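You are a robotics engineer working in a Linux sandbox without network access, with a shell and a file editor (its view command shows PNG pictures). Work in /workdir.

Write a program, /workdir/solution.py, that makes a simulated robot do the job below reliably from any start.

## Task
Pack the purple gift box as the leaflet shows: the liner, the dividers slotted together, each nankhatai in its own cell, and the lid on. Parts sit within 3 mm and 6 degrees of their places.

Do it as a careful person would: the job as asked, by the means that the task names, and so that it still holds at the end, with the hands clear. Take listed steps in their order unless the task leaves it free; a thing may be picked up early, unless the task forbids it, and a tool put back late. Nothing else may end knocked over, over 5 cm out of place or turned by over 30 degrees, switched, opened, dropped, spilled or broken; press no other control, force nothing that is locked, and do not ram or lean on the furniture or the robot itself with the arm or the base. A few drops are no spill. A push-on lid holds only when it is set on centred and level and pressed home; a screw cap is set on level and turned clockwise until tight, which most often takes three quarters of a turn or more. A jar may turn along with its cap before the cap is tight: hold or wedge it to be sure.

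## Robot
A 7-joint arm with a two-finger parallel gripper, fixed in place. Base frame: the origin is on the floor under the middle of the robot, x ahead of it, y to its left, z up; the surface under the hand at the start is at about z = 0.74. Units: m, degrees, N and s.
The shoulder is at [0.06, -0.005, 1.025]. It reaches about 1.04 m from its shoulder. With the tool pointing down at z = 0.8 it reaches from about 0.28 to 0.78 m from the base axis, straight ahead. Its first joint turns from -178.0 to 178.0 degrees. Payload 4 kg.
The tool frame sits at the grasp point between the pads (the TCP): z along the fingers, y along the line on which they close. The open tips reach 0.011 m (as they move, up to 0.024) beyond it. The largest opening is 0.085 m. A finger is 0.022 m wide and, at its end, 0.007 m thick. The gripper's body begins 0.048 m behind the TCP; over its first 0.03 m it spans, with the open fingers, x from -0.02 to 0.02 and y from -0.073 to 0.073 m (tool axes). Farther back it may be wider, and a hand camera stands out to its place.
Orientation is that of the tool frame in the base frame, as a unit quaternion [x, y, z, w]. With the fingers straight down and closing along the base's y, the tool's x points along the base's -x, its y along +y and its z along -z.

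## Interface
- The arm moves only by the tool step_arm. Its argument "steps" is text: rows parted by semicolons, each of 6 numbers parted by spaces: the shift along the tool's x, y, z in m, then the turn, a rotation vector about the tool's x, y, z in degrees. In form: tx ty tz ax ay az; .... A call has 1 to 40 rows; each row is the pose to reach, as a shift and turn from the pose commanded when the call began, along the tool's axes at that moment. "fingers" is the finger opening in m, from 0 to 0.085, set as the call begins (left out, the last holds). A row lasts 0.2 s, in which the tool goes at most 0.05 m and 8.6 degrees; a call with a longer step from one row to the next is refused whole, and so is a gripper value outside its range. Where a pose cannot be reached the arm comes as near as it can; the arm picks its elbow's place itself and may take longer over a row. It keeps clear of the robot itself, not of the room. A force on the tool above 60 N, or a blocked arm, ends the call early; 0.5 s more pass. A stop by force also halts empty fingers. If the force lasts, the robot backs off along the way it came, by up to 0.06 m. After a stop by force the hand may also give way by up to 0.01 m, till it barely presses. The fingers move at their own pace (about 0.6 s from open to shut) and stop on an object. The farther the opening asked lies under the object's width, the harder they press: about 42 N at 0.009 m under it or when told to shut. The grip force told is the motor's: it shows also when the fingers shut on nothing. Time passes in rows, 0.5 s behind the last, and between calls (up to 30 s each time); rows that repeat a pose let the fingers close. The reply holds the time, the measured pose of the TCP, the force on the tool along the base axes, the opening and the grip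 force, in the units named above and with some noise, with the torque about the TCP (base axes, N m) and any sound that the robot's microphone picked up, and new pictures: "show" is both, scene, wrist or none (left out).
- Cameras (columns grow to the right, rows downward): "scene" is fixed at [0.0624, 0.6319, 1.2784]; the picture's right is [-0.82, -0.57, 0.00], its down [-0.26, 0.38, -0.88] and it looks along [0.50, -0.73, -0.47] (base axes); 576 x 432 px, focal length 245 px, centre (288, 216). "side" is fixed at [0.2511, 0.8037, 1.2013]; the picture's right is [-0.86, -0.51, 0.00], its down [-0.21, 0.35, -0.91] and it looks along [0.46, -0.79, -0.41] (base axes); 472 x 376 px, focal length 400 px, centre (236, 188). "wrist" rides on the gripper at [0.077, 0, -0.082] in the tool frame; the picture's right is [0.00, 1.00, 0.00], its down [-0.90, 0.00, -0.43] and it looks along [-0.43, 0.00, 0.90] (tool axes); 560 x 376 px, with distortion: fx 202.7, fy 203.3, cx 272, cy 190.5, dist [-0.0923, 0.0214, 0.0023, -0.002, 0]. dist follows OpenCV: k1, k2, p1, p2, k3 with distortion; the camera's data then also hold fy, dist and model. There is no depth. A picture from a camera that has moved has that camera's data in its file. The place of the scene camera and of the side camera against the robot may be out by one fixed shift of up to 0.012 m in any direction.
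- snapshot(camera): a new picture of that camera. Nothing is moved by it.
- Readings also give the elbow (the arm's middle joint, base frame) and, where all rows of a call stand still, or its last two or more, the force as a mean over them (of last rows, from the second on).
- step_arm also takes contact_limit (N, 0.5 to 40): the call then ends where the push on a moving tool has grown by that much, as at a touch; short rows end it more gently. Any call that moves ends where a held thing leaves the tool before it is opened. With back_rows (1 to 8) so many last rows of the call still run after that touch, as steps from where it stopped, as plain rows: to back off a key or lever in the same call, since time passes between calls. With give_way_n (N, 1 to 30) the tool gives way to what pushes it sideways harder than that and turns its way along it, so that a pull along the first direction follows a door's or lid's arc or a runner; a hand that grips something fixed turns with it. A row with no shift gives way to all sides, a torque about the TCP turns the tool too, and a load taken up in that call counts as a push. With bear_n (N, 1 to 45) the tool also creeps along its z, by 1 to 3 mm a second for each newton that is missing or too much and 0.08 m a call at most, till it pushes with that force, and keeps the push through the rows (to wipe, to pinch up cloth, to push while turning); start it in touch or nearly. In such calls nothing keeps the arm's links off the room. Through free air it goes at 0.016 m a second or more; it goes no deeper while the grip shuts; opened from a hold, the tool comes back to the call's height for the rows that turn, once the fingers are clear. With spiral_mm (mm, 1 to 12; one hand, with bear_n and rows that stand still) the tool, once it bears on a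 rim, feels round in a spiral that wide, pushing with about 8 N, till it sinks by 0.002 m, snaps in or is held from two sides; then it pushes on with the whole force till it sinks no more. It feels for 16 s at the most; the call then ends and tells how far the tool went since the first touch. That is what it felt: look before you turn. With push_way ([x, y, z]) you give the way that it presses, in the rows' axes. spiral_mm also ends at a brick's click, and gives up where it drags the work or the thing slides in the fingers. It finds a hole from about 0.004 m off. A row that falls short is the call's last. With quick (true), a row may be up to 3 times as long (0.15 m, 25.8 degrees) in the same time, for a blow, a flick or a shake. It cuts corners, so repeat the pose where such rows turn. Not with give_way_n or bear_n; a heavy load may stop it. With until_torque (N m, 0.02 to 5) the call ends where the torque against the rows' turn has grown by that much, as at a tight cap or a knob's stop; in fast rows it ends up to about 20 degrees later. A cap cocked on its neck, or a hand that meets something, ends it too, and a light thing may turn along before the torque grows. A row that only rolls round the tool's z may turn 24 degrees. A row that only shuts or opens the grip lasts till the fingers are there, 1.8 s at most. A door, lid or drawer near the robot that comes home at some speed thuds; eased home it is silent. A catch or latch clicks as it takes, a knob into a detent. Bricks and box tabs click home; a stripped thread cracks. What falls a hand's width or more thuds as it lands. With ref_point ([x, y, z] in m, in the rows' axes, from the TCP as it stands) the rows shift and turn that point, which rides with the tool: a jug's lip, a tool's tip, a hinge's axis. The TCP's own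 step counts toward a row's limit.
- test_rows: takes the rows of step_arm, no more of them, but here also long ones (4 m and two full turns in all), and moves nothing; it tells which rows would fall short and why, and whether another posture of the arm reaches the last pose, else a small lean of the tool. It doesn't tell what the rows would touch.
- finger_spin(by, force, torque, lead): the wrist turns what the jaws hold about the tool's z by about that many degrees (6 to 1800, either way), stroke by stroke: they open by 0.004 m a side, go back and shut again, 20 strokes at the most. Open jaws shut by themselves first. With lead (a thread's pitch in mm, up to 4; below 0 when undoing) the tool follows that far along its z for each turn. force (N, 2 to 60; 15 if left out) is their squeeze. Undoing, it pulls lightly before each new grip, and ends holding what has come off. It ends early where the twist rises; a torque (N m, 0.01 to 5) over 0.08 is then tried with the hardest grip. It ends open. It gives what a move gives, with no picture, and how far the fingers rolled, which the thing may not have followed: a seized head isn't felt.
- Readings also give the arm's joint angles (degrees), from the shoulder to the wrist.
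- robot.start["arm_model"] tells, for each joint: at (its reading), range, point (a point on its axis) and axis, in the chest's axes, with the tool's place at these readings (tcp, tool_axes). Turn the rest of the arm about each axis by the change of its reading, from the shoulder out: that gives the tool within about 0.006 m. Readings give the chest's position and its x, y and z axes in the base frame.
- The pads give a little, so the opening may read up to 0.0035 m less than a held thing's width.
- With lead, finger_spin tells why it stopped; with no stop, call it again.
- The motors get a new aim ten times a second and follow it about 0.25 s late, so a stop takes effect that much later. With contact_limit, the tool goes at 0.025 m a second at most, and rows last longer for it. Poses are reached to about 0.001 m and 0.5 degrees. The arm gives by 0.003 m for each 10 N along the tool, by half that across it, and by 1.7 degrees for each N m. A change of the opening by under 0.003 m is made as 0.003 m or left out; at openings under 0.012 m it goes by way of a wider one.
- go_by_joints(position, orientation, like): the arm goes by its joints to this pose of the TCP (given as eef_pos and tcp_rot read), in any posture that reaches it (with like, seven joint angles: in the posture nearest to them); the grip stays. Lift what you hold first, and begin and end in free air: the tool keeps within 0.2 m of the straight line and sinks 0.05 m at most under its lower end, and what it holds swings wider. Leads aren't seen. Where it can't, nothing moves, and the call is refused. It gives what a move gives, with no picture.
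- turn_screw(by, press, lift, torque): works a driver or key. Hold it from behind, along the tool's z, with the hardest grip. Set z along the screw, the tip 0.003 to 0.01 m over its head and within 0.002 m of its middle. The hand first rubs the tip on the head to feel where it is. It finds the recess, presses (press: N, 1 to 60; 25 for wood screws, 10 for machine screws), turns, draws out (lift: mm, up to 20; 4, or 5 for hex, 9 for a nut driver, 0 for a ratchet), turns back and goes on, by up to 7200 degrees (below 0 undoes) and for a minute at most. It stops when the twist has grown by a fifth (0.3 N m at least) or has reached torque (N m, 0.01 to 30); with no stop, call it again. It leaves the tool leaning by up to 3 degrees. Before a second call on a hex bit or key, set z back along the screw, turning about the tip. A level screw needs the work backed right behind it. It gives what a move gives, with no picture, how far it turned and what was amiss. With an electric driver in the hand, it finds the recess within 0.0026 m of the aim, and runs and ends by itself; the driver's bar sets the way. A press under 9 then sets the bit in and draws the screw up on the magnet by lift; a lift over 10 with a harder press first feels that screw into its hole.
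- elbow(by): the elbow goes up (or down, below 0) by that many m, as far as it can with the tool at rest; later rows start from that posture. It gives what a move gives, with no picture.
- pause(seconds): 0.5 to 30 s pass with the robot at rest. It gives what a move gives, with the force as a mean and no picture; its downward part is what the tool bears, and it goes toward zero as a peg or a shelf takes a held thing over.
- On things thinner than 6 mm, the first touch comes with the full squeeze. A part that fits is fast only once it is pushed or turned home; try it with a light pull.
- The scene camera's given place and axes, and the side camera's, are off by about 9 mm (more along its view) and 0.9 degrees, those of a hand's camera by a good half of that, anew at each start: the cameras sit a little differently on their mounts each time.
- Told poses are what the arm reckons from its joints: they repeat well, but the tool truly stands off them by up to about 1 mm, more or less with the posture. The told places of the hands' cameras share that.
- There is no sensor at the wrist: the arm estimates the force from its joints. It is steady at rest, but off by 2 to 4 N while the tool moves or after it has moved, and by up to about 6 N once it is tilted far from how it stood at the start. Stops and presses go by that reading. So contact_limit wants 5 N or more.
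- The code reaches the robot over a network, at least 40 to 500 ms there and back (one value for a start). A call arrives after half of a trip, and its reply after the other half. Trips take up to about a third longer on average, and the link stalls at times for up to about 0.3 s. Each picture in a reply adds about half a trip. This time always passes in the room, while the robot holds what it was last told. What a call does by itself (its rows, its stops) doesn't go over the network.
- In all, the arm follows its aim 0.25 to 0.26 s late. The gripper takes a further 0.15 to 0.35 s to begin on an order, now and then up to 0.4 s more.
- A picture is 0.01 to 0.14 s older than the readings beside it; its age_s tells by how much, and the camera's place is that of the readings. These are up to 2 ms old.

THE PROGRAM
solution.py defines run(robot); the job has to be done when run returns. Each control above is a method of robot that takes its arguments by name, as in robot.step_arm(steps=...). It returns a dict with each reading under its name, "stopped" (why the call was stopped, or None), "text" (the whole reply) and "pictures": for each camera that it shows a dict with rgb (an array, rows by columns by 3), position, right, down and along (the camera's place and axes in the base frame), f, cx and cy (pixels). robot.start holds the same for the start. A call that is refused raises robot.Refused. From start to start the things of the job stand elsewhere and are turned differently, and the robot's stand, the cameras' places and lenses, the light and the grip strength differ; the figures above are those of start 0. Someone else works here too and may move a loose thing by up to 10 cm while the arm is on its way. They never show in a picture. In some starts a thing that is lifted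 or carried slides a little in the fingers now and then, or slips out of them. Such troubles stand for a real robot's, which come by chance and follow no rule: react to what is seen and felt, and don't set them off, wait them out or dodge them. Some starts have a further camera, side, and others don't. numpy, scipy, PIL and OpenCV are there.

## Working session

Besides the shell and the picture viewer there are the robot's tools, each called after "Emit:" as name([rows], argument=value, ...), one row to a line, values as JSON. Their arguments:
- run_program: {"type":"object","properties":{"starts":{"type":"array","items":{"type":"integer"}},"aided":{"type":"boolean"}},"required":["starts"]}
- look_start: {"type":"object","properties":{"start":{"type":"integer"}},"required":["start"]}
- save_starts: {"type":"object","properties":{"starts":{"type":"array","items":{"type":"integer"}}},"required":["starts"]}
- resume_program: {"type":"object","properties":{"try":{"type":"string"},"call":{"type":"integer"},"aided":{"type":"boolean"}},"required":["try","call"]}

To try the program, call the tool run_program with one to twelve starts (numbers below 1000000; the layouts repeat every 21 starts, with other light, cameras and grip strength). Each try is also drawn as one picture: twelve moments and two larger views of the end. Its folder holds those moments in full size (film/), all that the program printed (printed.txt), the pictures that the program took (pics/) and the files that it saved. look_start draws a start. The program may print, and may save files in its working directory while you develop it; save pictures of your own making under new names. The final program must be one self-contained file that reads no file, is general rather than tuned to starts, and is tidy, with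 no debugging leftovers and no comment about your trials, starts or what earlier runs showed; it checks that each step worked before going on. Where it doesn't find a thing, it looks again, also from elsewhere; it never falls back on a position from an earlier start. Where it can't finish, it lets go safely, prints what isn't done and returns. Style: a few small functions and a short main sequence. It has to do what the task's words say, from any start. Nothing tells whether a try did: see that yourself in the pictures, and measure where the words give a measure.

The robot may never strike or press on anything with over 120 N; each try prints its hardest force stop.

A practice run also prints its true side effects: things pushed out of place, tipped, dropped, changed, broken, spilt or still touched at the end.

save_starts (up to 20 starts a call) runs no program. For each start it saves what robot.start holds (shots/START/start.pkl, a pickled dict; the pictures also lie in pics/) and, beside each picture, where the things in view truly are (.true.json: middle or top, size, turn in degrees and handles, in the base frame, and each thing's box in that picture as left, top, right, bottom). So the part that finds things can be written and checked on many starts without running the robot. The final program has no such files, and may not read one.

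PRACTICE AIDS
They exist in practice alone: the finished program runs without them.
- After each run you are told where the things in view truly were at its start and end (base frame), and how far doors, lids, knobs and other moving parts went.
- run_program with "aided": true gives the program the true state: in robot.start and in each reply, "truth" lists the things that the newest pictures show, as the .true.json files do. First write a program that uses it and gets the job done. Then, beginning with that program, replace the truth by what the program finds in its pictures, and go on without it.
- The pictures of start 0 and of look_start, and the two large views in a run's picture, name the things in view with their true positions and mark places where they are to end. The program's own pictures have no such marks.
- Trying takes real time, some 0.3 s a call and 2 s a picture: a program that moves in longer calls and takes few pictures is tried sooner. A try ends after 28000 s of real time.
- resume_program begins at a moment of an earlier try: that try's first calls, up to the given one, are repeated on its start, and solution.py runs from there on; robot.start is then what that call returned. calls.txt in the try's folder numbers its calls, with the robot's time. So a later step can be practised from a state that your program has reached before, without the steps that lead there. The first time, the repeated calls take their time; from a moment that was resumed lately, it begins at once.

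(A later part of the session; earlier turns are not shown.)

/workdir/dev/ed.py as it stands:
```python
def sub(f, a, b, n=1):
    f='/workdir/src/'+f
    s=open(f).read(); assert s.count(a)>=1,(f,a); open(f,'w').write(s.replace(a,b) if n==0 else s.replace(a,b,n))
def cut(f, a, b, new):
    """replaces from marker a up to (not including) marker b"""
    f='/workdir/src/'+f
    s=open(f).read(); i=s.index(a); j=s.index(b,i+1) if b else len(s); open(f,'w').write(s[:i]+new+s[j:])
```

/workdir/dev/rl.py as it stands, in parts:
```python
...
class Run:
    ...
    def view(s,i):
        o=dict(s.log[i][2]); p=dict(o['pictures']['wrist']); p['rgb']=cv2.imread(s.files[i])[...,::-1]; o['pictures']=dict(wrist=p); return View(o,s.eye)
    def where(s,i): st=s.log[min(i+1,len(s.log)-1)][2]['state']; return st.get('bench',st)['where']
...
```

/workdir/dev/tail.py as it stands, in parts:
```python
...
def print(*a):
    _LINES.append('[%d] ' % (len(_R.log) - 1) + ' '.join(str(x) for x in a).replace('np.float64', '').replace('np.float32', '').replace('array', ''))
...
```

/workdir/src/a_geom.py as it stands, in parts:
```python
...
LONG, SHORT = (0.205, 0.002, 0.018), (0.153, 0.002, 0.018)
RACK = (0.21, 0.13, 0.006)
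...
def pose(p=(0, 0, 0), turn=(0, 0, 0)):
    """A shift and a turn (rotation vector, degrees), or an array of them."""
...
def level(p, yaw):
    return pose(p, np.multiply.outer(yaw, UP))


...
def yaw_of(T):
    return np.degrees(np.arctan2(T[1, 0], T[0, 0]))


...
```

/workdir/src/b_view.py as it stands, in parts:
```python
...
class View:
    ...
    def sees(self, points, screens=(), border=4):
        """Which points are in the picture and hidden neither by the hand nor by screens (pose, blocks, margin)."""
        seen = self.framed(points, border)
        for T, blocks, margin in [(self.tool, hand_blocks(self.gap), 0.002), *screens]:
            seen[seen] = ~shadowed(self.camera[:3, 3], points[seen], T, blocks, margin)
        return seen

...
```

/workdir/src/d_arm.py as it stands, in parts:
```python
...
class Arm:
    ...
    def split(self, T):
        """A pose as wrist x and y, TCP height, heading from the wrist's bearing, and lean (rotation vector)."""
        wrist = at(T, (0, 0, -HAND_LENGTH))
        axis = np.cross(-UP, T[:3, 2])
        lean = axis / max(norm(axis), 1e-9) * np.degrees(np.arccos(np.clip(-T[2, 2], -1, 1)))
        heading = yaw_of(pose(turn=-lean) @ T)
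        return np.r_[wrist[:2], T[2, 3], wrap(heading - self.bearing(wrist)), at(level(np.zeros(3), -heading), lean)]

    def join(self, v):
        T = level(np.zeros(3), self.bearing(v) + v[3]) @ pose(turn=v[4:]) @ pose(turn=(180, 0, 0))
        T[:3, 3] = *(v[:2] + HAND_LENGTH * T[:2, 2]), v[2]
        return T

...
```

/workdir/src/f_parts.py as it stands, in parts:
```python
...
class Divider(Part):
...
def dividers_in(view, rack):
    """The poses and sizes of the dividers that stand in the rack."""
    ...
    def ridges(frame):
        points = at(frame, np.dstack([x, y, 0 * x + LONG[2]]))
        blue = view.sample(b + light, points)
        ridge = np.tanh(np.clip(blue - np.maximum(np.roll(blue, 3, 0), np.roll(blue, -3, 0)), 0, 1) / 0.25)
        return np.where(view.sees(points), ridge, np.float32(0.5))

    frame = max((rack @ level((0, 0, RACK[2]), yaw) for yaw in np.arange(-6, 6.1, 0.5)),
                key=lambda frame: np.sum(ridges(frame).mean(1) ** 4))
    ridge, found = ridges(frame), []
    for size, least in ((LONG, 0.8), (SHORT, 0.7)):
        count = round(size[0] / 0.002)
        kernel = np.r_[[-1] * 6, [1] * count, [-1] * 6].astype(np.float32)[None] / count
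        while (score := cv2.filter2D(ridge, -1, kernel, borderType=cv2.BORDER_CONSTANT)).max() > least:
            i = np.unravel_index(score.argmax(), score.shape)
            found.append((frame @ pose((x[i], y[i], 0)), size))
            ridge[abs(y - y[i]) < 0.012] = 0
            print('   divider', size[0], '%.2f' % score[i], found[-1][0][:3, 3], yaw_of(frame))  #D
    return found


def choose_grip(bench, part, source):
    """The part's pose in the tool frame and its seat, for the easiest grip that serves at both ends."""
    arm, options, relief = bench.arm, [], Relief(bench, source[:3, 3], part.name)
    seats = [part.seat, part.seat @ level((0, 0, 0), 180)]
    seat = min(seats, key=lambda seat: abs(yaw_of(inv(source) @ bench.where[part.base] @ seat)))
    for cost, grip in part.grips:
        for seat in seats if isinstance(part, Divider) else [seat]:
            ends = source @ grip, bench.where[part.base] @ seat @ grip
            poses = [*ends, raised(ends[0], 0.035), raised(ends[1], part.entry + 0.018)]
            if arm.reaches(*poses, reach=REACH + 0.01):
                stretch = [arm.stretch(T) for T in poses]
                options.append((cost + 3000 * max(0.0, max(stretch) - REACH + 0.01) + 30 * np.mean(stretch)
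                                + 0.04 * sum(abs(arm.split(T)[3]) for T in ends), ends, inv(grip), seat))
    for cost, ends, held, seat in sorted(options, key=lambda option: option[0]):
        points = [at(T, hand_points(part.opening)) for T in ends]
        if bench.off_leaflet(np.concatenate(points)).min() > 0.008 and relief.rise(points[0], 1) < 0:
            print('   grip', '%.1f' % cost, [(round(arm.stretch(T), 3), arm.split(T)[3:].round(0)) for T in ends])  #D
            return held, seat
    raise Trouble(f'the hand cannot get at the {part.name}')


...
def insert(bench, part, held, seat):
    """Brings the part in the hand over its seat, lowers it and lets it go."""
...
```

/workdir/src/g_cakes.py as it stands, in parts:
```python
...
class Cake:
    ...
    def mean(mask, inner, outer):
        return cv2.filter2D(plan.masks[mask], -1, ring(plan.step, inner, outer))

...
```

View /workdir/runs/031_start137/film.png

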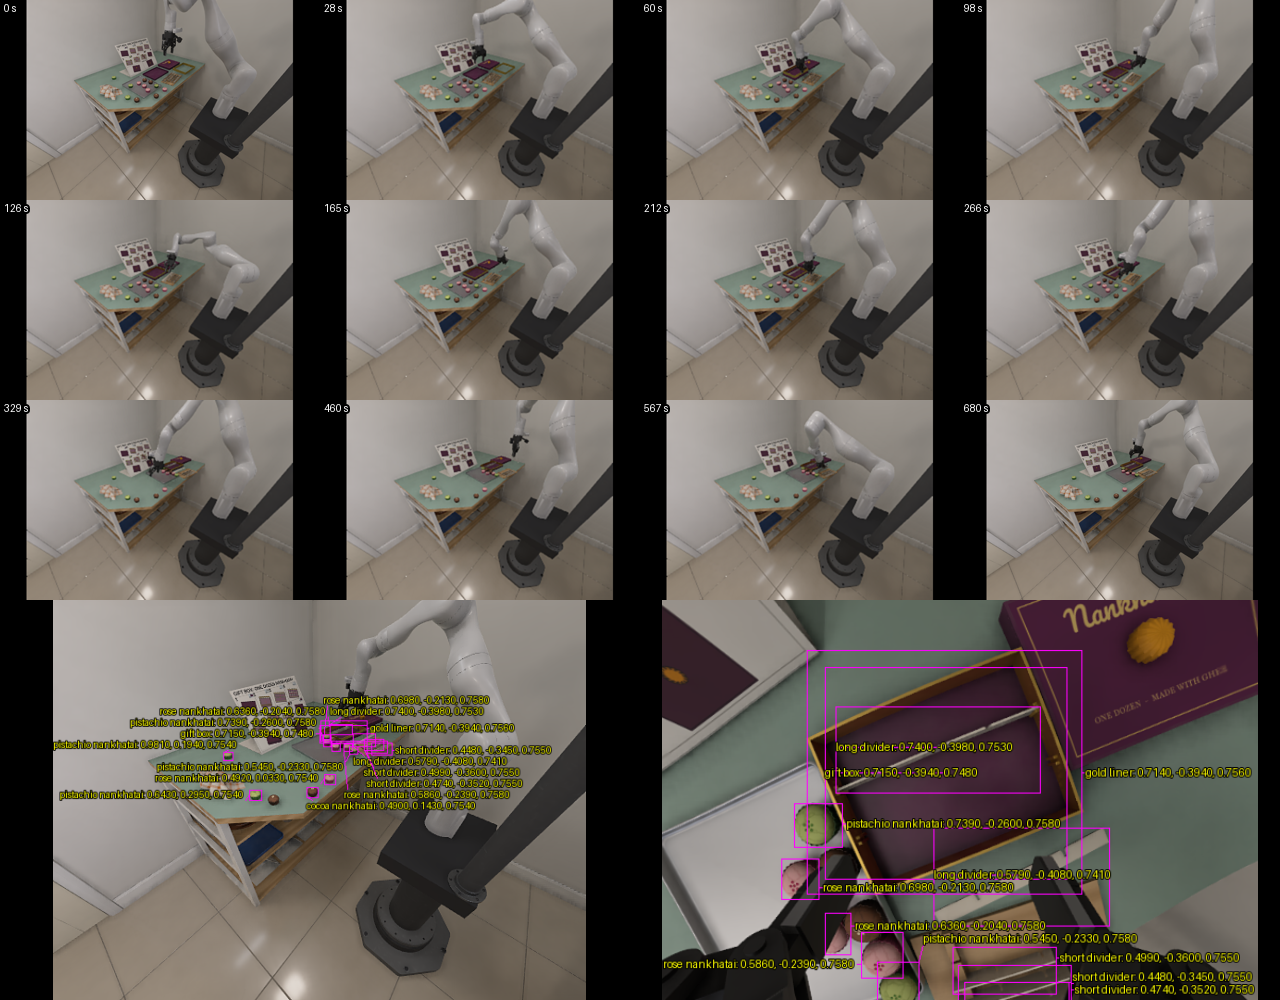

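```bash
cd /workdir && python3 dev/sn.py 031/137 'track liner|STOP|bare|find rack' | head -60
```

```text
##### 031_start137
[4] find rack 0.93
[10] bare 1.77 [ 0.568 -0.408 0.74 ] 87.0
[11] track liner 1.00 [-0.472 -0.167 0. ] -0.02 0.0
[27] track liner 1.00 [ 0.02 -0.003 0. ] -0.07 0.0
[28] find rack 0.91
[38] track liner 1.00 [ 0.097 0.04 -0. ] 0.01 0.0
[47] track liner 1.00 [0.005 0.044 0. ] -0.01 0.0
[48] find rack 0.82
[80] track liner 1.00 [-0.465 -0.123 0. ] 0.03 0.0
[91] track liner 1.00 [ 0.359 -0.018 0. ] -0.05 0.0
[92] find rack 0.96
[103] track liner 1.00 [ 0.057 0.417 -0. ] -0.01 0.0
[137] STOP stopped in row 12: the held thing left the tool [-1.1 -0.6 -1.1] [ 71.261 249.6 49.996]
[141] track liner 0.03 [-4.983 -3.854 0. ] 1.85 0.0
[146] track liner 1.00 [-0.902 -1.012 0. ] 0.61 0.0
[161] STOP stopped in row 2: the force on the tool changed by as much as was asked [-0.4 -0.8 0.8] [ 0.681 -0.311 10.102]
[176] STOP stopped in row 6: the force on the tool changed by as much as was asked [-0.3 0.6 0.9] [0.382 0.259 4.867]
[177] STOP stopped in row 2: the force on the tool changed by as much as was asked [-0.3 0.4 0.5] [0.482 0.259 4.867]
[204] STOP stopped in row 6: the force on the tool changed by as much as was asked [-0.6 -0.3 0.1] [0.077 0.002 4.967]
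[205] STOP stopped in row 2: the force on the tool changed by as much as was asked [-0.6 -0.4 0.1] [ 0.277 -0.198 4.967]
[239] STOP stopped in row 5: the force on the tool changed by as much as was asked [-0.5 0.7 0.7] [0.161 0.1 7.796]
[240] STOP stopped in row 3: the force on the tool changed by as much as was asked [-0.3 0.7 0.1] [0.161 0.2 7.796]
[255] STOP stopped in row 6: the force on the tool changed by as much as was asked [-0.9 -0.5 -1.0] [-0.339 -0.6 8.096]
[256] STOP stopped in row 3: the force on the tool changed by as much as was asked [-0.3 -0.5 -1.1] [-0.239 -0.5 8.096]
[271] STOP stopped in row 6: the force on the tool changed by as much as was asked [0.0 0.8 0.9] [ 0.161 -0.5 6.496]
[272] STOP stopped in row 3: the force on the tool changed by as much as was asked [-0.1 1.0 0.6] [ 0.261 -0.4 6.496]
[294] STOP stopped in row 6: the force on the tool changed by as much as was asked [-0.8 0.6 1.4] [-0.239 -0.8 2.296]
[316] STOP stopped in row 6: the force on the tool changed by as much as was asked [-0.2 0.1 2.0] [0.761 0.1 3.296]
[325] track liner 1.00 [ 3.892 -0.868 -0. ] 0.06 0.0
```

```bash
cd /workdir && python3 dev/sn.py 031/137 'strips|DROP' | sed -n 5,18p; cat dev/ov.py | head -20; python3 dev/ov.py 2 1 031/137:104,106,131,132
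```

```text
[74] strips [0.81 [ 0.565 -0.406 0.758] 87 0 0.16 [ 0.565 -0.407 0.758] -93 0]
[99] DROP 3 0.035
[107] strips [0.37 [0.655 0.001 0.753] -0 0 0.08 [ 0.734 -0.051 0.752] -144 1]
[111] strips [0.43 [0.657 0.001 0.754] -180 0 0.18 [ 0.655 -0.154 0.751] 91 30]
[115] strips [0.21 [ 0.556 -0.243 0.764] 178 3 0.18 [ 0.557 -0.244 0.765] 177 4]
[119] strips [0.46 [0.655 0.001 0.754] 180 0 0.29 [ 0.654 -0.154 0.75 ] 92 1]
[123] strips [0.61 [0.547 0.112 0.753] 90 0 0.13 [ 0.655 -0.154 0.752] -89 1]
[127] strips [0.61 [0.656 0.22 0.754] 0 0 0.13 [0.582 0.11 0.75 ] -93 0]
[131] strips [0.57 [0.654 0.22 0.753] -180 0 0.09 [0.653 0.302 0.743] -9 0]
[150] strips [0.50 [ 0.661 -0.05 0.754] 172 0 0.13 [ 0.522 -0.295 0.762] -7 11]
[154] strips [0.48 [ 0.661 -0.05 0.754] 172 0 0.06 [ 0.657 -0.046 0.754] -5 0]
[158] strips [0.76 [ 0.506 -0.334 0.763] 79 0 0.76 [ 0.603 -0.375 0.741] -100 0]
[169] strips [0.73 [ 0.74 -0.399 0.761] 81 0 0.74 [ 0.603 -0.374 0.742] 77 0]
[183] strips [0.77 [ 0.506 -0.334 0.764] 79 0 0.85 [ 0.571 -0.41 0.75 ] 88 4]
exec(open('/workdir/dev/rl.py').read())
# ov.py cols scale run:call[:n] ...
cols,k=int(sys.argv[1]),float(sys.argv[2]); ims=[]
for a in sys.argv[3:]:
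    name,calls=a.split(':'); r=Run(name.replace('/','_start'))
    for c in map(int,calls.split(',')):
        v=r.view(c); im=canvas(v,k)
        for call,T0,T,sh,es,slack,screens in r.fits:
            if call==c: overlay(im,v,T,r.edges(es),screens,k)
        cv2.putText(im,f'{name}:{c}',(4,14),0,0.5,(0,0,255),1); ims.append(im)
sheet(ims,cols)
```

View /workdir/v/a.png

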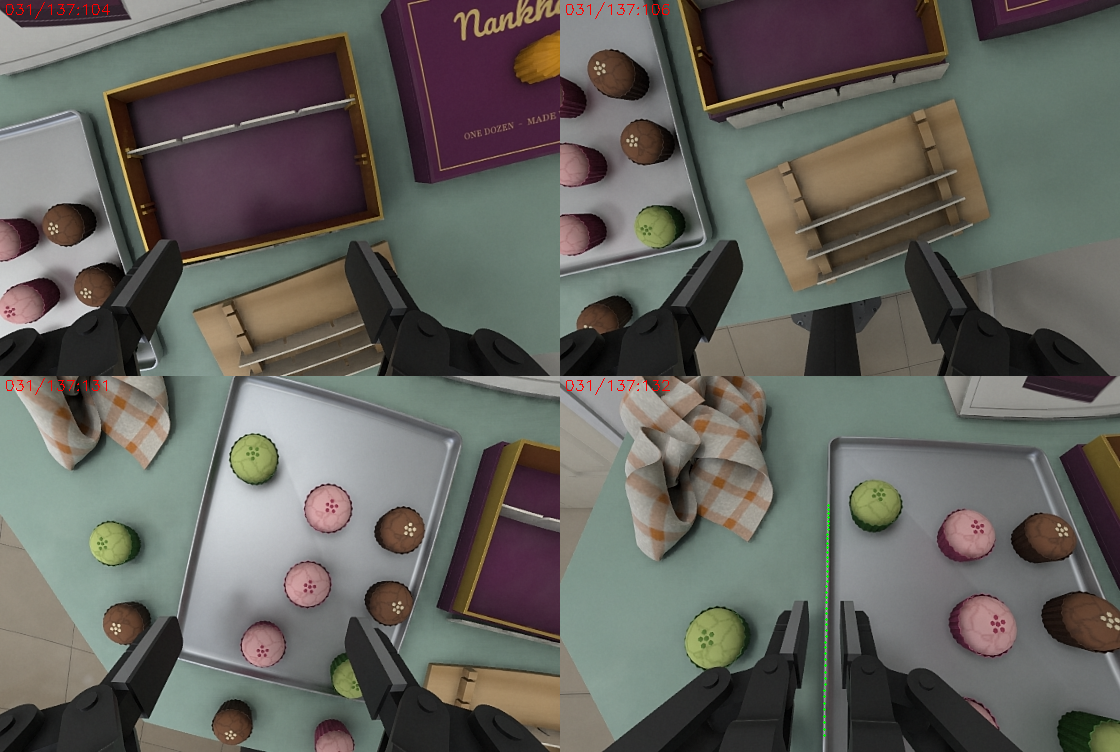

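```bash
cd /workdir && python3 dev/sn.py 031/144 'divider 0|find rack|take|TROUBLE|down|STOP' | sed -n 1,70p | cut -c1-150; python3 dev/ov.py 2 1 031/144:169,281,326,252
```

```text
##### 031_start144
[4] find rack 0.83
[12] take liner 1.00 [-0.178 0.508 -0. ] [ 0.763 -0.234 0.74 ] 139.78994707704945
[23] down [0.6 -0.3 -0.1] [[-0.22 -0.08 5.79] [-0.35 0.09 5.39]]
[27] find rack 0.87
[27] divider 0.205 0.93 [ 0.617 -0.045 0.746] 135.0
[27] divider 0.205 0.91 [ 0.599 -0.063 0.746] 135.0
[27] divider 0.205 0.81 [ 0.563 -0.065 0.746] 135.0
[27] divider 0.153 0.98 [ 0.544 -0.119 0.746] 135.0
[27] divider 0.153 0.97 [ 0.562 -0.1 0.746] 135.0
[28] take long divider 1.00 [-0.878 0.381 0. ] [ 0.618 -0.046 0.746] 134.86243119126215
[48] find rack 0.76
[48] divider 0.205 0.91 [ 0.6 -0.062 0.746] 135.0
[48] divider 0.205 0.82 [ 0.565 -0.063 0.746] 135.0
[48] divider 0.153 0.98 [ 0.545 -0.117 0.746] 135.0
[48] divider 0.153 0.98 [ 0.563 -0.099 0.746] 135.0
[124] take long divider 1.00 [ 1.098 -0.158 0. ] [ 0.776 -0.256 0.74 ] -42.08342508570244
[133] down [0.8 -0.5 1.5] [[-0.12 -0.2 0.79] [-0.11 -0.51 0.9]]
[137] find rack 0.93
[137] divider 0.205 0.90 [ 0.6 -0.062 0.746] 135.0
[137] divider 0.205 0.81 [ 0.566 -0.063 0.746] 135.0
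[137] divider 0.153 0.98 [ 0.564 -0.098 0.746] 135.0
[137] divider 0.153 0.98 [ 0.545 -0.117 0.746] 135.0
[138] take long divider 1.00 [-0.873 0.073 0. ] [ 0.601 -0.063 0.746] 135.1756317022075
[167] take long divider 1.00 [ 1. -0.229 0. ] [ 0.777 -0.256 0.74 ] -41.985664844730714
[176] down [1.0 -0.6 1.7] [[-0.23 0.75 -0.04] [-0.23 0.46 0.55]]
[180] find rack 0.97
[180] divider 0.205 0.81 [ 0.565 -0.063 0.746] 135.0
[180] divider 0.153 0.98 [ 0.545 -0.117 0.746] 135.0
[180] divider 0.153 0.97 [ 0.563 -0.099 0.746] 135.0
[181] take short divider 1.00 [-0.666 -0.204 0. ] [ 0.564 -0.099 0.746] 134.94797329136588
[241] take short divider 1.00 [-0.541 0.179 0. ] [ 0.776 -0.256 0.74 ] 138.01270161359693
[252] down [-0.4 0.0 6.9] [[-1.0 0.76 5.88] [-1.02 0.79 3.52]]
[252] TROUBLE short divider: it does not go in
[255] STOP stopped in row 6: the force on the tool changed by as much as was asked [0.1 0.3 1.9] [ 0.716 -0.34 4.3 ]
[266] take short divider 1.00 [-0.267 0.164 0. ] [ 0.777 -0.257 0.74 ] 138.16243885990934
[277] down [0.3 -0.1 1.3] [[0.25 0.25 0.2] [0.25 0.51 0.43]]
[281] find rack 1.00
[281] divider 0.205 0.81 [ 0.565 -0.063 0.746] 135.5
[281] divider 0.153 0.98 [ 0.546 -0.117 0.746] 135.5
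[282] take short divider 1.00 [-0.212 0.499 0. ] [ 0.546 -0.117 0.746] 135.17173385975687
[312] take short divider 1.00 [ 0.678 -0.265 0. ] [ 0.776 -0.256 0.74 ] -41.89721304925216
[322] down [0.5 -0.3 2.2] [[0.42 -0.48 0.53] [0.42 0.04 1.06]]
[326] find rack 1.05
[326] divider 0.205 0.81 [ 0.565 -0.063 0.746] 135.0
[342] TROUBLE short divider: it is not to be seen
[347] find rack 1.05
[347] divider 0.205 0.80 [ 0.563 -0.062 0.746] 135.0
[363] TROUBLE short divider: it is not to be seen
[368] find rack 1.04
[368] divider 0.205 0.81 [ 0.565 -0.063 0.746] 135.0
[384] TROUBLE short divider: it is not to be seen
Traceback (most recent call last):
  File "/workdir/dev/ov.py", line 7, in <module>
    v=r.view(c); im=canvas(v,k)
  File "<string>", line 13, in view
KeyError: 'wrist'
```

```bash
cd /workdir && python3 dev/ov.py 2 1 031/144:27,326; python3 - <<'E'
import re,glob,collections
h=collections.defaultdict(list)
for f in glob.glob('/workdir/runs/0[123]*/notes.txt'):
    for m in re.finditer(r'divider (0\.\d+) (\d\.\d\d)',open(f).read()): h[m[1]].append(float(m[2]))
for k,v in h.items(): print(k,len(v),sorted(collections.Counter(v).items()))
E
```

```text
0.205 149 [(0.8, 7), (0.81, 10), (0.82, 6), (0.83, 4), (0.86, 2), (0.87, 2), (0.88, 2), (0.89, 1), (0.9, 6), (0.91, 14), (0.92, 13), (0.93, 16), (0.94, 15), (0.95, 25), (0.96, 14), (0.97, 12)]
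0.153 366 [(0.94, 4), (0.95, 5), (0.96, 14), (0.97, 123), (0.98, 218), (0.99, 2)]
```

View /workdir/v/a.png

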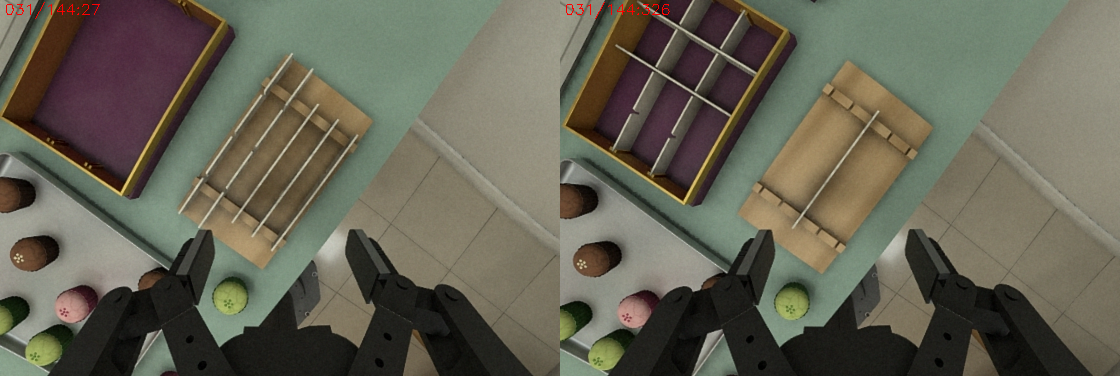

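```bash
cd /workdir && python3 - <<'E'
import sys; sys.path.insert(0,'/workdir/dev')
from ed import *
cut('f_parts.py','        return np.where(view.sees(points), ridge, np.float32(0.5))','def choose_grip','''        return np.where(view.sees(points), ridge, np.float32(0.5))

    frame = max((rack @ level((0, 0, RACK[2]), yaw) for yaw in np.arange(-6, 6.1, 0.5)),
                key=lambda frame: np.sum(ridges(frame).mean(1) ** 4))
    ridge, found, sizes = ridges(frame) - 0.5, [], (LONG, SHORT)
    kernels = [np.float32([[-1] * 6 + [1] * round(size[0] / 0.002) + [-1] * 6]) for size in sizes]
    while (score := np.array([cv2.filter2D(ridge, -1, k, borderType=cv2.BORDER_CONSTANT) for k in kernels])).max() > 24:
        k, i, j = np.unravel_index(score.argmax(), score.shape)
        found.append((frame @ pose((x[i, j], y[i, j], 0)), sizes[k]))
        ridge[abs(y - y[i, j]) < 0.012] = -0.5
        print('   divider', sizes[k][0], '%.1f %.1f' % (score.max(), score[1 - k, i].max()), found[-1][0][:3, 3], yaw_of(frame))  #D
    return found


''')
E
cat > dev/t_rack.py <<'E'
exec(open('/workdir/dev/rl.py').read())
import re,collections,builtins
L=[]; P=builtins.print
def print(*a): L.append(a)
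cnt=collections.Counter(); sc=[]
for d in sorted(glob.glob('/workdir/runs/0[123]*')):
    try: notes=open(d+'/notes.txt').read(); r=Run(d.split('/')[-1])
    except Exception: continue
    old=collections.defaultdict(list)
    for m in re.finditer(r'\[(\d+)\] +divider (0\.\d+) (\d\.\d\d)',notes): old[int(m[1])].append(m[2])
    for c,o in old.items():
        try: v=r.view(c); rack=r.where(c)['rack']
        except Exception as e: continue
        L.clear(); f=dividers_in(v,rack)
        new=''.join(sorted('L' if s==LONG else 's' for _,s in f)); o=''.join(sorted('L' if s=='0.205' else 's' for s in o))
        cnt[o,new]+=1; s=[(l[1],*map(float,l[2].split())) for l in L]; sc+=s
        if o!=new and new not in('LLsss','Lsss','sss','ss','s') or any(a-b<5 or a<30 for _,a,b in s): P(d[14:],c,o,new,s)
P(cnt); sc=np.array(sc)
for k in (0.205,0.153): s=sc[sc[:,0]==k]; P(k,np.percentile(s[:,1],[0,5,50,100]),np.percentile(s[:,1]-s[:,2],[0,5,50,100]))
E
OMP_NUM_THREADS=1 python3 dev/t_rack.py
```

```text
021_start100 30 LLsss LLsss [(0.205, 51.3, 37.1), (0.205, 50.3, 35.2), (0.153, 42.3, 32.2), (0.153, 41.8, 32.6), (0.153, 40.7, 37.2)]
021_start100 45 Lsss Lsss [(0.205, 51.9, 36.4), (0.153, 42.5, 31.8), (0.153, 42.3, 31.4), (0.153, 39.9, 38.1)]
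021_start100 61 sss sss [(0.153, 42.3, 31.9), (0.153, 42.2, 31.6), (0.153, 40.0, 39.0)]
021_start95 27 LLsss LLsss [(0.205, 52.6, 36.3), (0.205, 49.6, 35.4), (0.153, 42.0, 36.1), (0.153, 42.0, 32.4), (0.153, 41.9, 37.9)]
021_start99 28 LLsss LLsss [(0.205, 53.5, 38.4), (0.205, 50.5, 38.6), (0.153, 42.9, 32.0), (0.153, 42.8, 31.7), (0.153, 42.2, 38.2)]
021_start99 42 Lsss Lsss [(0.205, 53.5, 36.6), (0.153, 42.7, 32.2), (0.153, 42.5, 32.4), (0.153, 41.5, 38.8)]
021_start99 59 sss sss [(0.153, 42.5, 32.2), (0.153, 42.3, 32.6), (0.153, 41.2, 39.5)]
022_start99 1 LLLss LLsss [(0.205, 52.0, 36.1), (0.205, 51.0, 36.2), (0.153, 42.6, 31.6), (0.153, 42.5, 32.1), (0.153, 41.8, 38.7)]
022_start99 14 LLss Lsss [(0.205, 53.1, 37.0), (0.153, 42.7, 32.1), (0.153, 42.6, 32.2), (0.153, 41.3, 39.5)]
022_start99 27 Lss sss [(0.153, 42.8, 31.7), (0.153, 42.7, 31.7), (0.153, 41.0, 39.1)]
022_start99 40 Ls ss [(0.153, 42.5, 31.5), (0.153, 40.9, 39.1)]
022_start99 53 L s [(0.153, 41.0, 38.1)]
024_start105 85 sss sss [(0.153, 42.4, 31.5), (0.153, 41.9, 31.0), (0.153, 39.8, 35.8)]
027_start105 49 Lsss Lsss [(0.205, 52.4, 38.3), (0.153, 42.5, 32.3), (0.153, 41.8, 32.7), (0.153, 40.1, 36.0)]
027_start105 58 Lsss Lsss [(0.205, 50.7, 37.4), (0.153, 42.4, 32.3), (0.153, 42.1, 32.6), (0.153, 40.4, 36.1)]
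027_start105 310 Lsss Lsss [(0.205, 53.3, 36.6), (0.153, 42.1, 32.7), (0.153, 42.1, 32.3), (0.153, 39.7, 35.3)]
027_start105 319 Lsss Lsss [(0.205, 52.1, 36.7), (0.153, 42.6, 32.1), (0.153, 41.9, 31.0), (0.153, 39.8, 35.8)]
027_start105 342 Lsss Lsss [(0.205, 51.3, 36.9), (0.153, 42.4, 31.5), (0.153, 42.2, 32.1), (0.153, 39.9, 36.1)]
028_start105 27 LLsss LLsss [(0.205, 51.7, 37.8), (0.205, 48.6, 35.4), (0.153, 42.4, 32.2), (0.153, 41.2, 33.9), (0.153, 39.8, 35.3)]
028_start105 176 ss ss [(0.153, 41.5, 30.6), (0.153, 39.9, 35.4)]
028_start109 143 Lss sss [(0.153, 42.4, 32.5), (0.153, 42.3, 32.4), (0.153, 42.1, 37.7)]
Counter({('Lsss', 'Lsss'): 58, ('LLsss', 'LLsss'): 22, ('s', 's'): 17, ('sss', 'sss'): 14, ('ss', 'ss'): 12, ('LLss', 'Lsss'): 8, ('LLLss', 'LLsss'): 6, ('Lss', 'sss'): 6, ('L', 's'): 4, ('Ls', 'ss'): 3})
0.205 [42.8  45.31 50.45 54.2 ] [ 6.9   9.8  13.85 17.2 ]
0.153 [39.7 41.  42.2 43. ] [ 1.   4.5 10.1 11.2]
```

```bash
cd /workdir && python3 - <<'E'
import sys; sys.path.insert(0,'/workdir/dev')
from ed import *
cut('f_parts.py','    kernels = [np.float32','def choose_grip','''    kernels = [np.float32([[-1] * 6 + [1] * round(size[0] / 0.002) + [-1] * 6]) for size in sizes]
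    while True:
        score = np.array([cv2.filter2D(ridge, -1, k, borderType=cv2.BORDER_CONSTANT) - 300 * abs(x) for k in kernels])
        if score.max() < 24:
            return found
        k, i, j = np.unravel_index(score.argmax(), score.shape)
        found.append((frame @ pose((x[i, j], y[i, j], 0)), sizes[k]))
        ridge[abs(y - y[i, j]) < 0.012] = -0.5
        print('   divider', sizes[k][0], '%.1f %.1f' % (score.max(), score[1 - k, i].max()), found[-1][0][:3, 3], yaw_of(frame))  #D


''')
E
OMP_NUM_THREADS=1 python3 dev/t_rack.py; ls dev
```

```text
021_start100 30 LLsss LLsss [(0.205, 50.7, 29.9), (0.205, 49.7, 27.5), (0.153, 41.7, 32.2), (0.153, 41.2, 32.4), (0.153, 40.1, 35.9)]
021_start100 45 Lsss Lsss [(0.205, 51.3, 29.3), (0.153, 41.9, 31.7), (0.153, 41.7, 31.4), (0.153, 39.3, 35.1)]
021_start100 61 sss sss [(0.153, 41.7, 31.6), (0.153, 41.6, 31.5), (0.153, 39.4, 36.0)]
024_start105 85 sss sss [(0.153, 42.0, 31.8), (0.153, 41.3, 32.8), (0.153, 39.8, 35.7)]
027_start105 49 Lsss Lsss [(0.205, 51.8, 29.9), (0.153, 42.2, 32.0), (0.153, 41.3, 32.4), (0.153, 40.1, 36.0)]
027_start105 58 Lsss Lsss [(0.205, 50.1, 29.0), (0.153, 42.2, 32.2), (0.153, 41.7, 32.3), (0.153, 40.4, 36.0)]
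027_start105 161 Lsss Lsss [(0.205, 52.2, 30.1), (0.153, 41.9, 32.4), (0.153, 41.1, 32.5), (0.153, 40.0, 35.2)]
027_start105 310 Lsss Lsss [(0.205, 52.7, 30.6), (0.153, 41.7, 32.6), (0.153, 41.6, 32.1), (0.153, 39.7, 35.2)]
027_start105 319 Lsss Lsss [(0.205, 51.8, 29.5), (0.153, 42.5, 31.9), (0.153, 41.5, 32.3), (0.153, 39.8, 35.6)]
027_start105 342 Lsss Lsss [(0.205, 50.7, 29.4), (0.153, 42.0, 31.5), (0.153, 41.9, 32.0), (0.153, 39.9, 36.1)]
028_start105 27 LLsss LLsss [(0.205, 51.3, 29.4), (0.205, 48.4, 27.4), (0.153, 42.2, 32.2), (0.153, 40.7, 33.4), (0.153, 39.8, 35.3)]
028_start105 176 ss ss [(0.153, 40.9, 30.4), (0.153, 39.9, 35.4)]
Counter({('Lsss', 'Lsss'): 58, ('LLsss', 'LLsss'): 22, ('s', 's'): 17, ('sss', 'sss'): 14, ('ss', 'ss'): 12, ('LLss', 'Lsss'): 8, ('LLLss', 'LLsss'): 6, ('Lss', 'sss'): 6, ('L', 's'): 4, ('Ls', 'ss'): 3})
0.205 [42.3   45.005 49.95  54.2  ] [13.8   16.105 21.2   23.3  ]
0.153 [39.3 40.4 41.8 42.8] [ 3.4   7.26 10.   13.4 ]
an.py
ba0.py
build.sh
cal.pkl
col.py
e1.py
e2.py
e3.py
e4.py
e5.py
e6.py
e7.py
e8.py
e9.py
ed.py
elb.py
inhand.py
land.py
lay.py
lib0.py
load.py
miss.py
mk.py
mont.py
moves.py
ov.py
rl.py
showlog.py
slides.py
slips.py
sn.py
t1.py
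t10.py
t11.py
t12.py
t13.py
t14.py
t15.py
t16.py
t17.py
t18.py
t2.py
t3.py
t4.py
t5.py
t6.py
t7.py
t8.py
t9.py
t_rack.py
tail.py
tr.py
zoom.py
```

```bash
cd /workdir && python3 dev/sn.py 031/140 'edge gap|stray grip|strips' | sed -n 14,22p; python3 dev/sn.py 031/144 'edge gap|stray grip|strips' | sed -n 3,22p; python3 dev/ov.py 2 1.2 031/140:206,216 031/144:53,76
```

```text
[154] strips [0.21 [ 0.667 -0.149 0.758] -45 1 0.86 [ 0.662 -0.153 0.756] -46 0]
[154] stray grip 0 0.008 0 0 42 1
[158] edge gap 0.0179 9.1 [-2.0 0.3 0.2] [ 0.007 -0.018 -4. ]
[175] strips [0.74 [ 0.831 -0.324 0.757] 132 0 0.14 [ 0.831 -0.324 0.758] 132 0]
[205] strips [0.19 [ 0.724 -0.137 0.75 ] -29 3 0.76 [ 0.726 -0.132 0.747] 151 3]
[205] stray grip 0 0.008 0 0 42 1
[209] edge gap 0.0157 0.1 [-0.7 0.7 5.3] [ 0.173 0.296 -3.996]
[215] strips [0.18 [ 0.725 -0.136 0.75 ] -29 3 0.74 [ 0.727 -0.132 0.747] -30 2]
[215] stray grip 0.013 0.008 0 0 42 1
[52] strips [0.20 [ 0.621 -0.042 0.756] -45 0 0.83 [ 0.615 -0.046 0.757] 135 0]
[52] stray grip 0 0.005 -0.003 0 42 -1
[56] edge gap 0.0152 0.5 [0.2 -1.7 4.5] [ 0.001 0.569 -4. ]
[62] strips [0.22 [ 0.525 -0.086 0.749] -122 5 0.82 [ 0.614 -0.046 0.757] 135 0]
[62] stray grip 0.013 0.005 -0.003 0 42 -1
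[66] edge gap 0.0176 6.0 [0.5 -1.4 4.2] [ 0.017 0.579 -4. ]
[75] strips [0.15 [ 0.781 -0.25 0.74 ] -42 3 0.78 [ 0.779 -0.254 0.743] 138 0]
[75] stray grip 0 0.008 0 0 42 -1
[79] edge gap 0.0152 0.1 [1.4 -0.3 2.3] [ 0.011 -0.382 -4. ]
[85] strips [0.16 [ 0.694 -0.285 0.742] 138 2 0.70 [ 0.691 -0.287 0.743] 138 1]
[89] strips [0.18 [ 0.693 -0.282 0.741] 138 1 0.78 [ 0.691 -0.286 0.743] -42 0]
[89] stray grip 0.013 0.008 0 0 42 -1
[93] edge gap 0.0176 6.3 [1.5 -0.7 2.2] [-0.033 0.219 -4. ]
[102] strips [0.15 [ 0.78 -0.252 0.742] 138 0 0.78 [ 0.777 -0.256 0.743] 138 0]
[102] stray grip 0 0.008 0 0 42 -1
[106] edge gap 0.018 7.3 [1.4 -0.5 2.6] [-0.001 0.462 -4. ]
[123] strips [0.76 [ 0.775 -0.255 0.758] -42 0 0.13 [ 0.776 -0.256 0.758] 138 0]
[151] strips [0.81 [ 0.6 -0.062 0.764] 135 0 0.17 [ 0.529 -0.121 0.764] 67 0]
[151] stray grip 0 0.008 0 0.009 42 -1
[155] edge gap 0.002 37.2 [1.7 0.6 2.2] [-0. 0.125 0. ]
```

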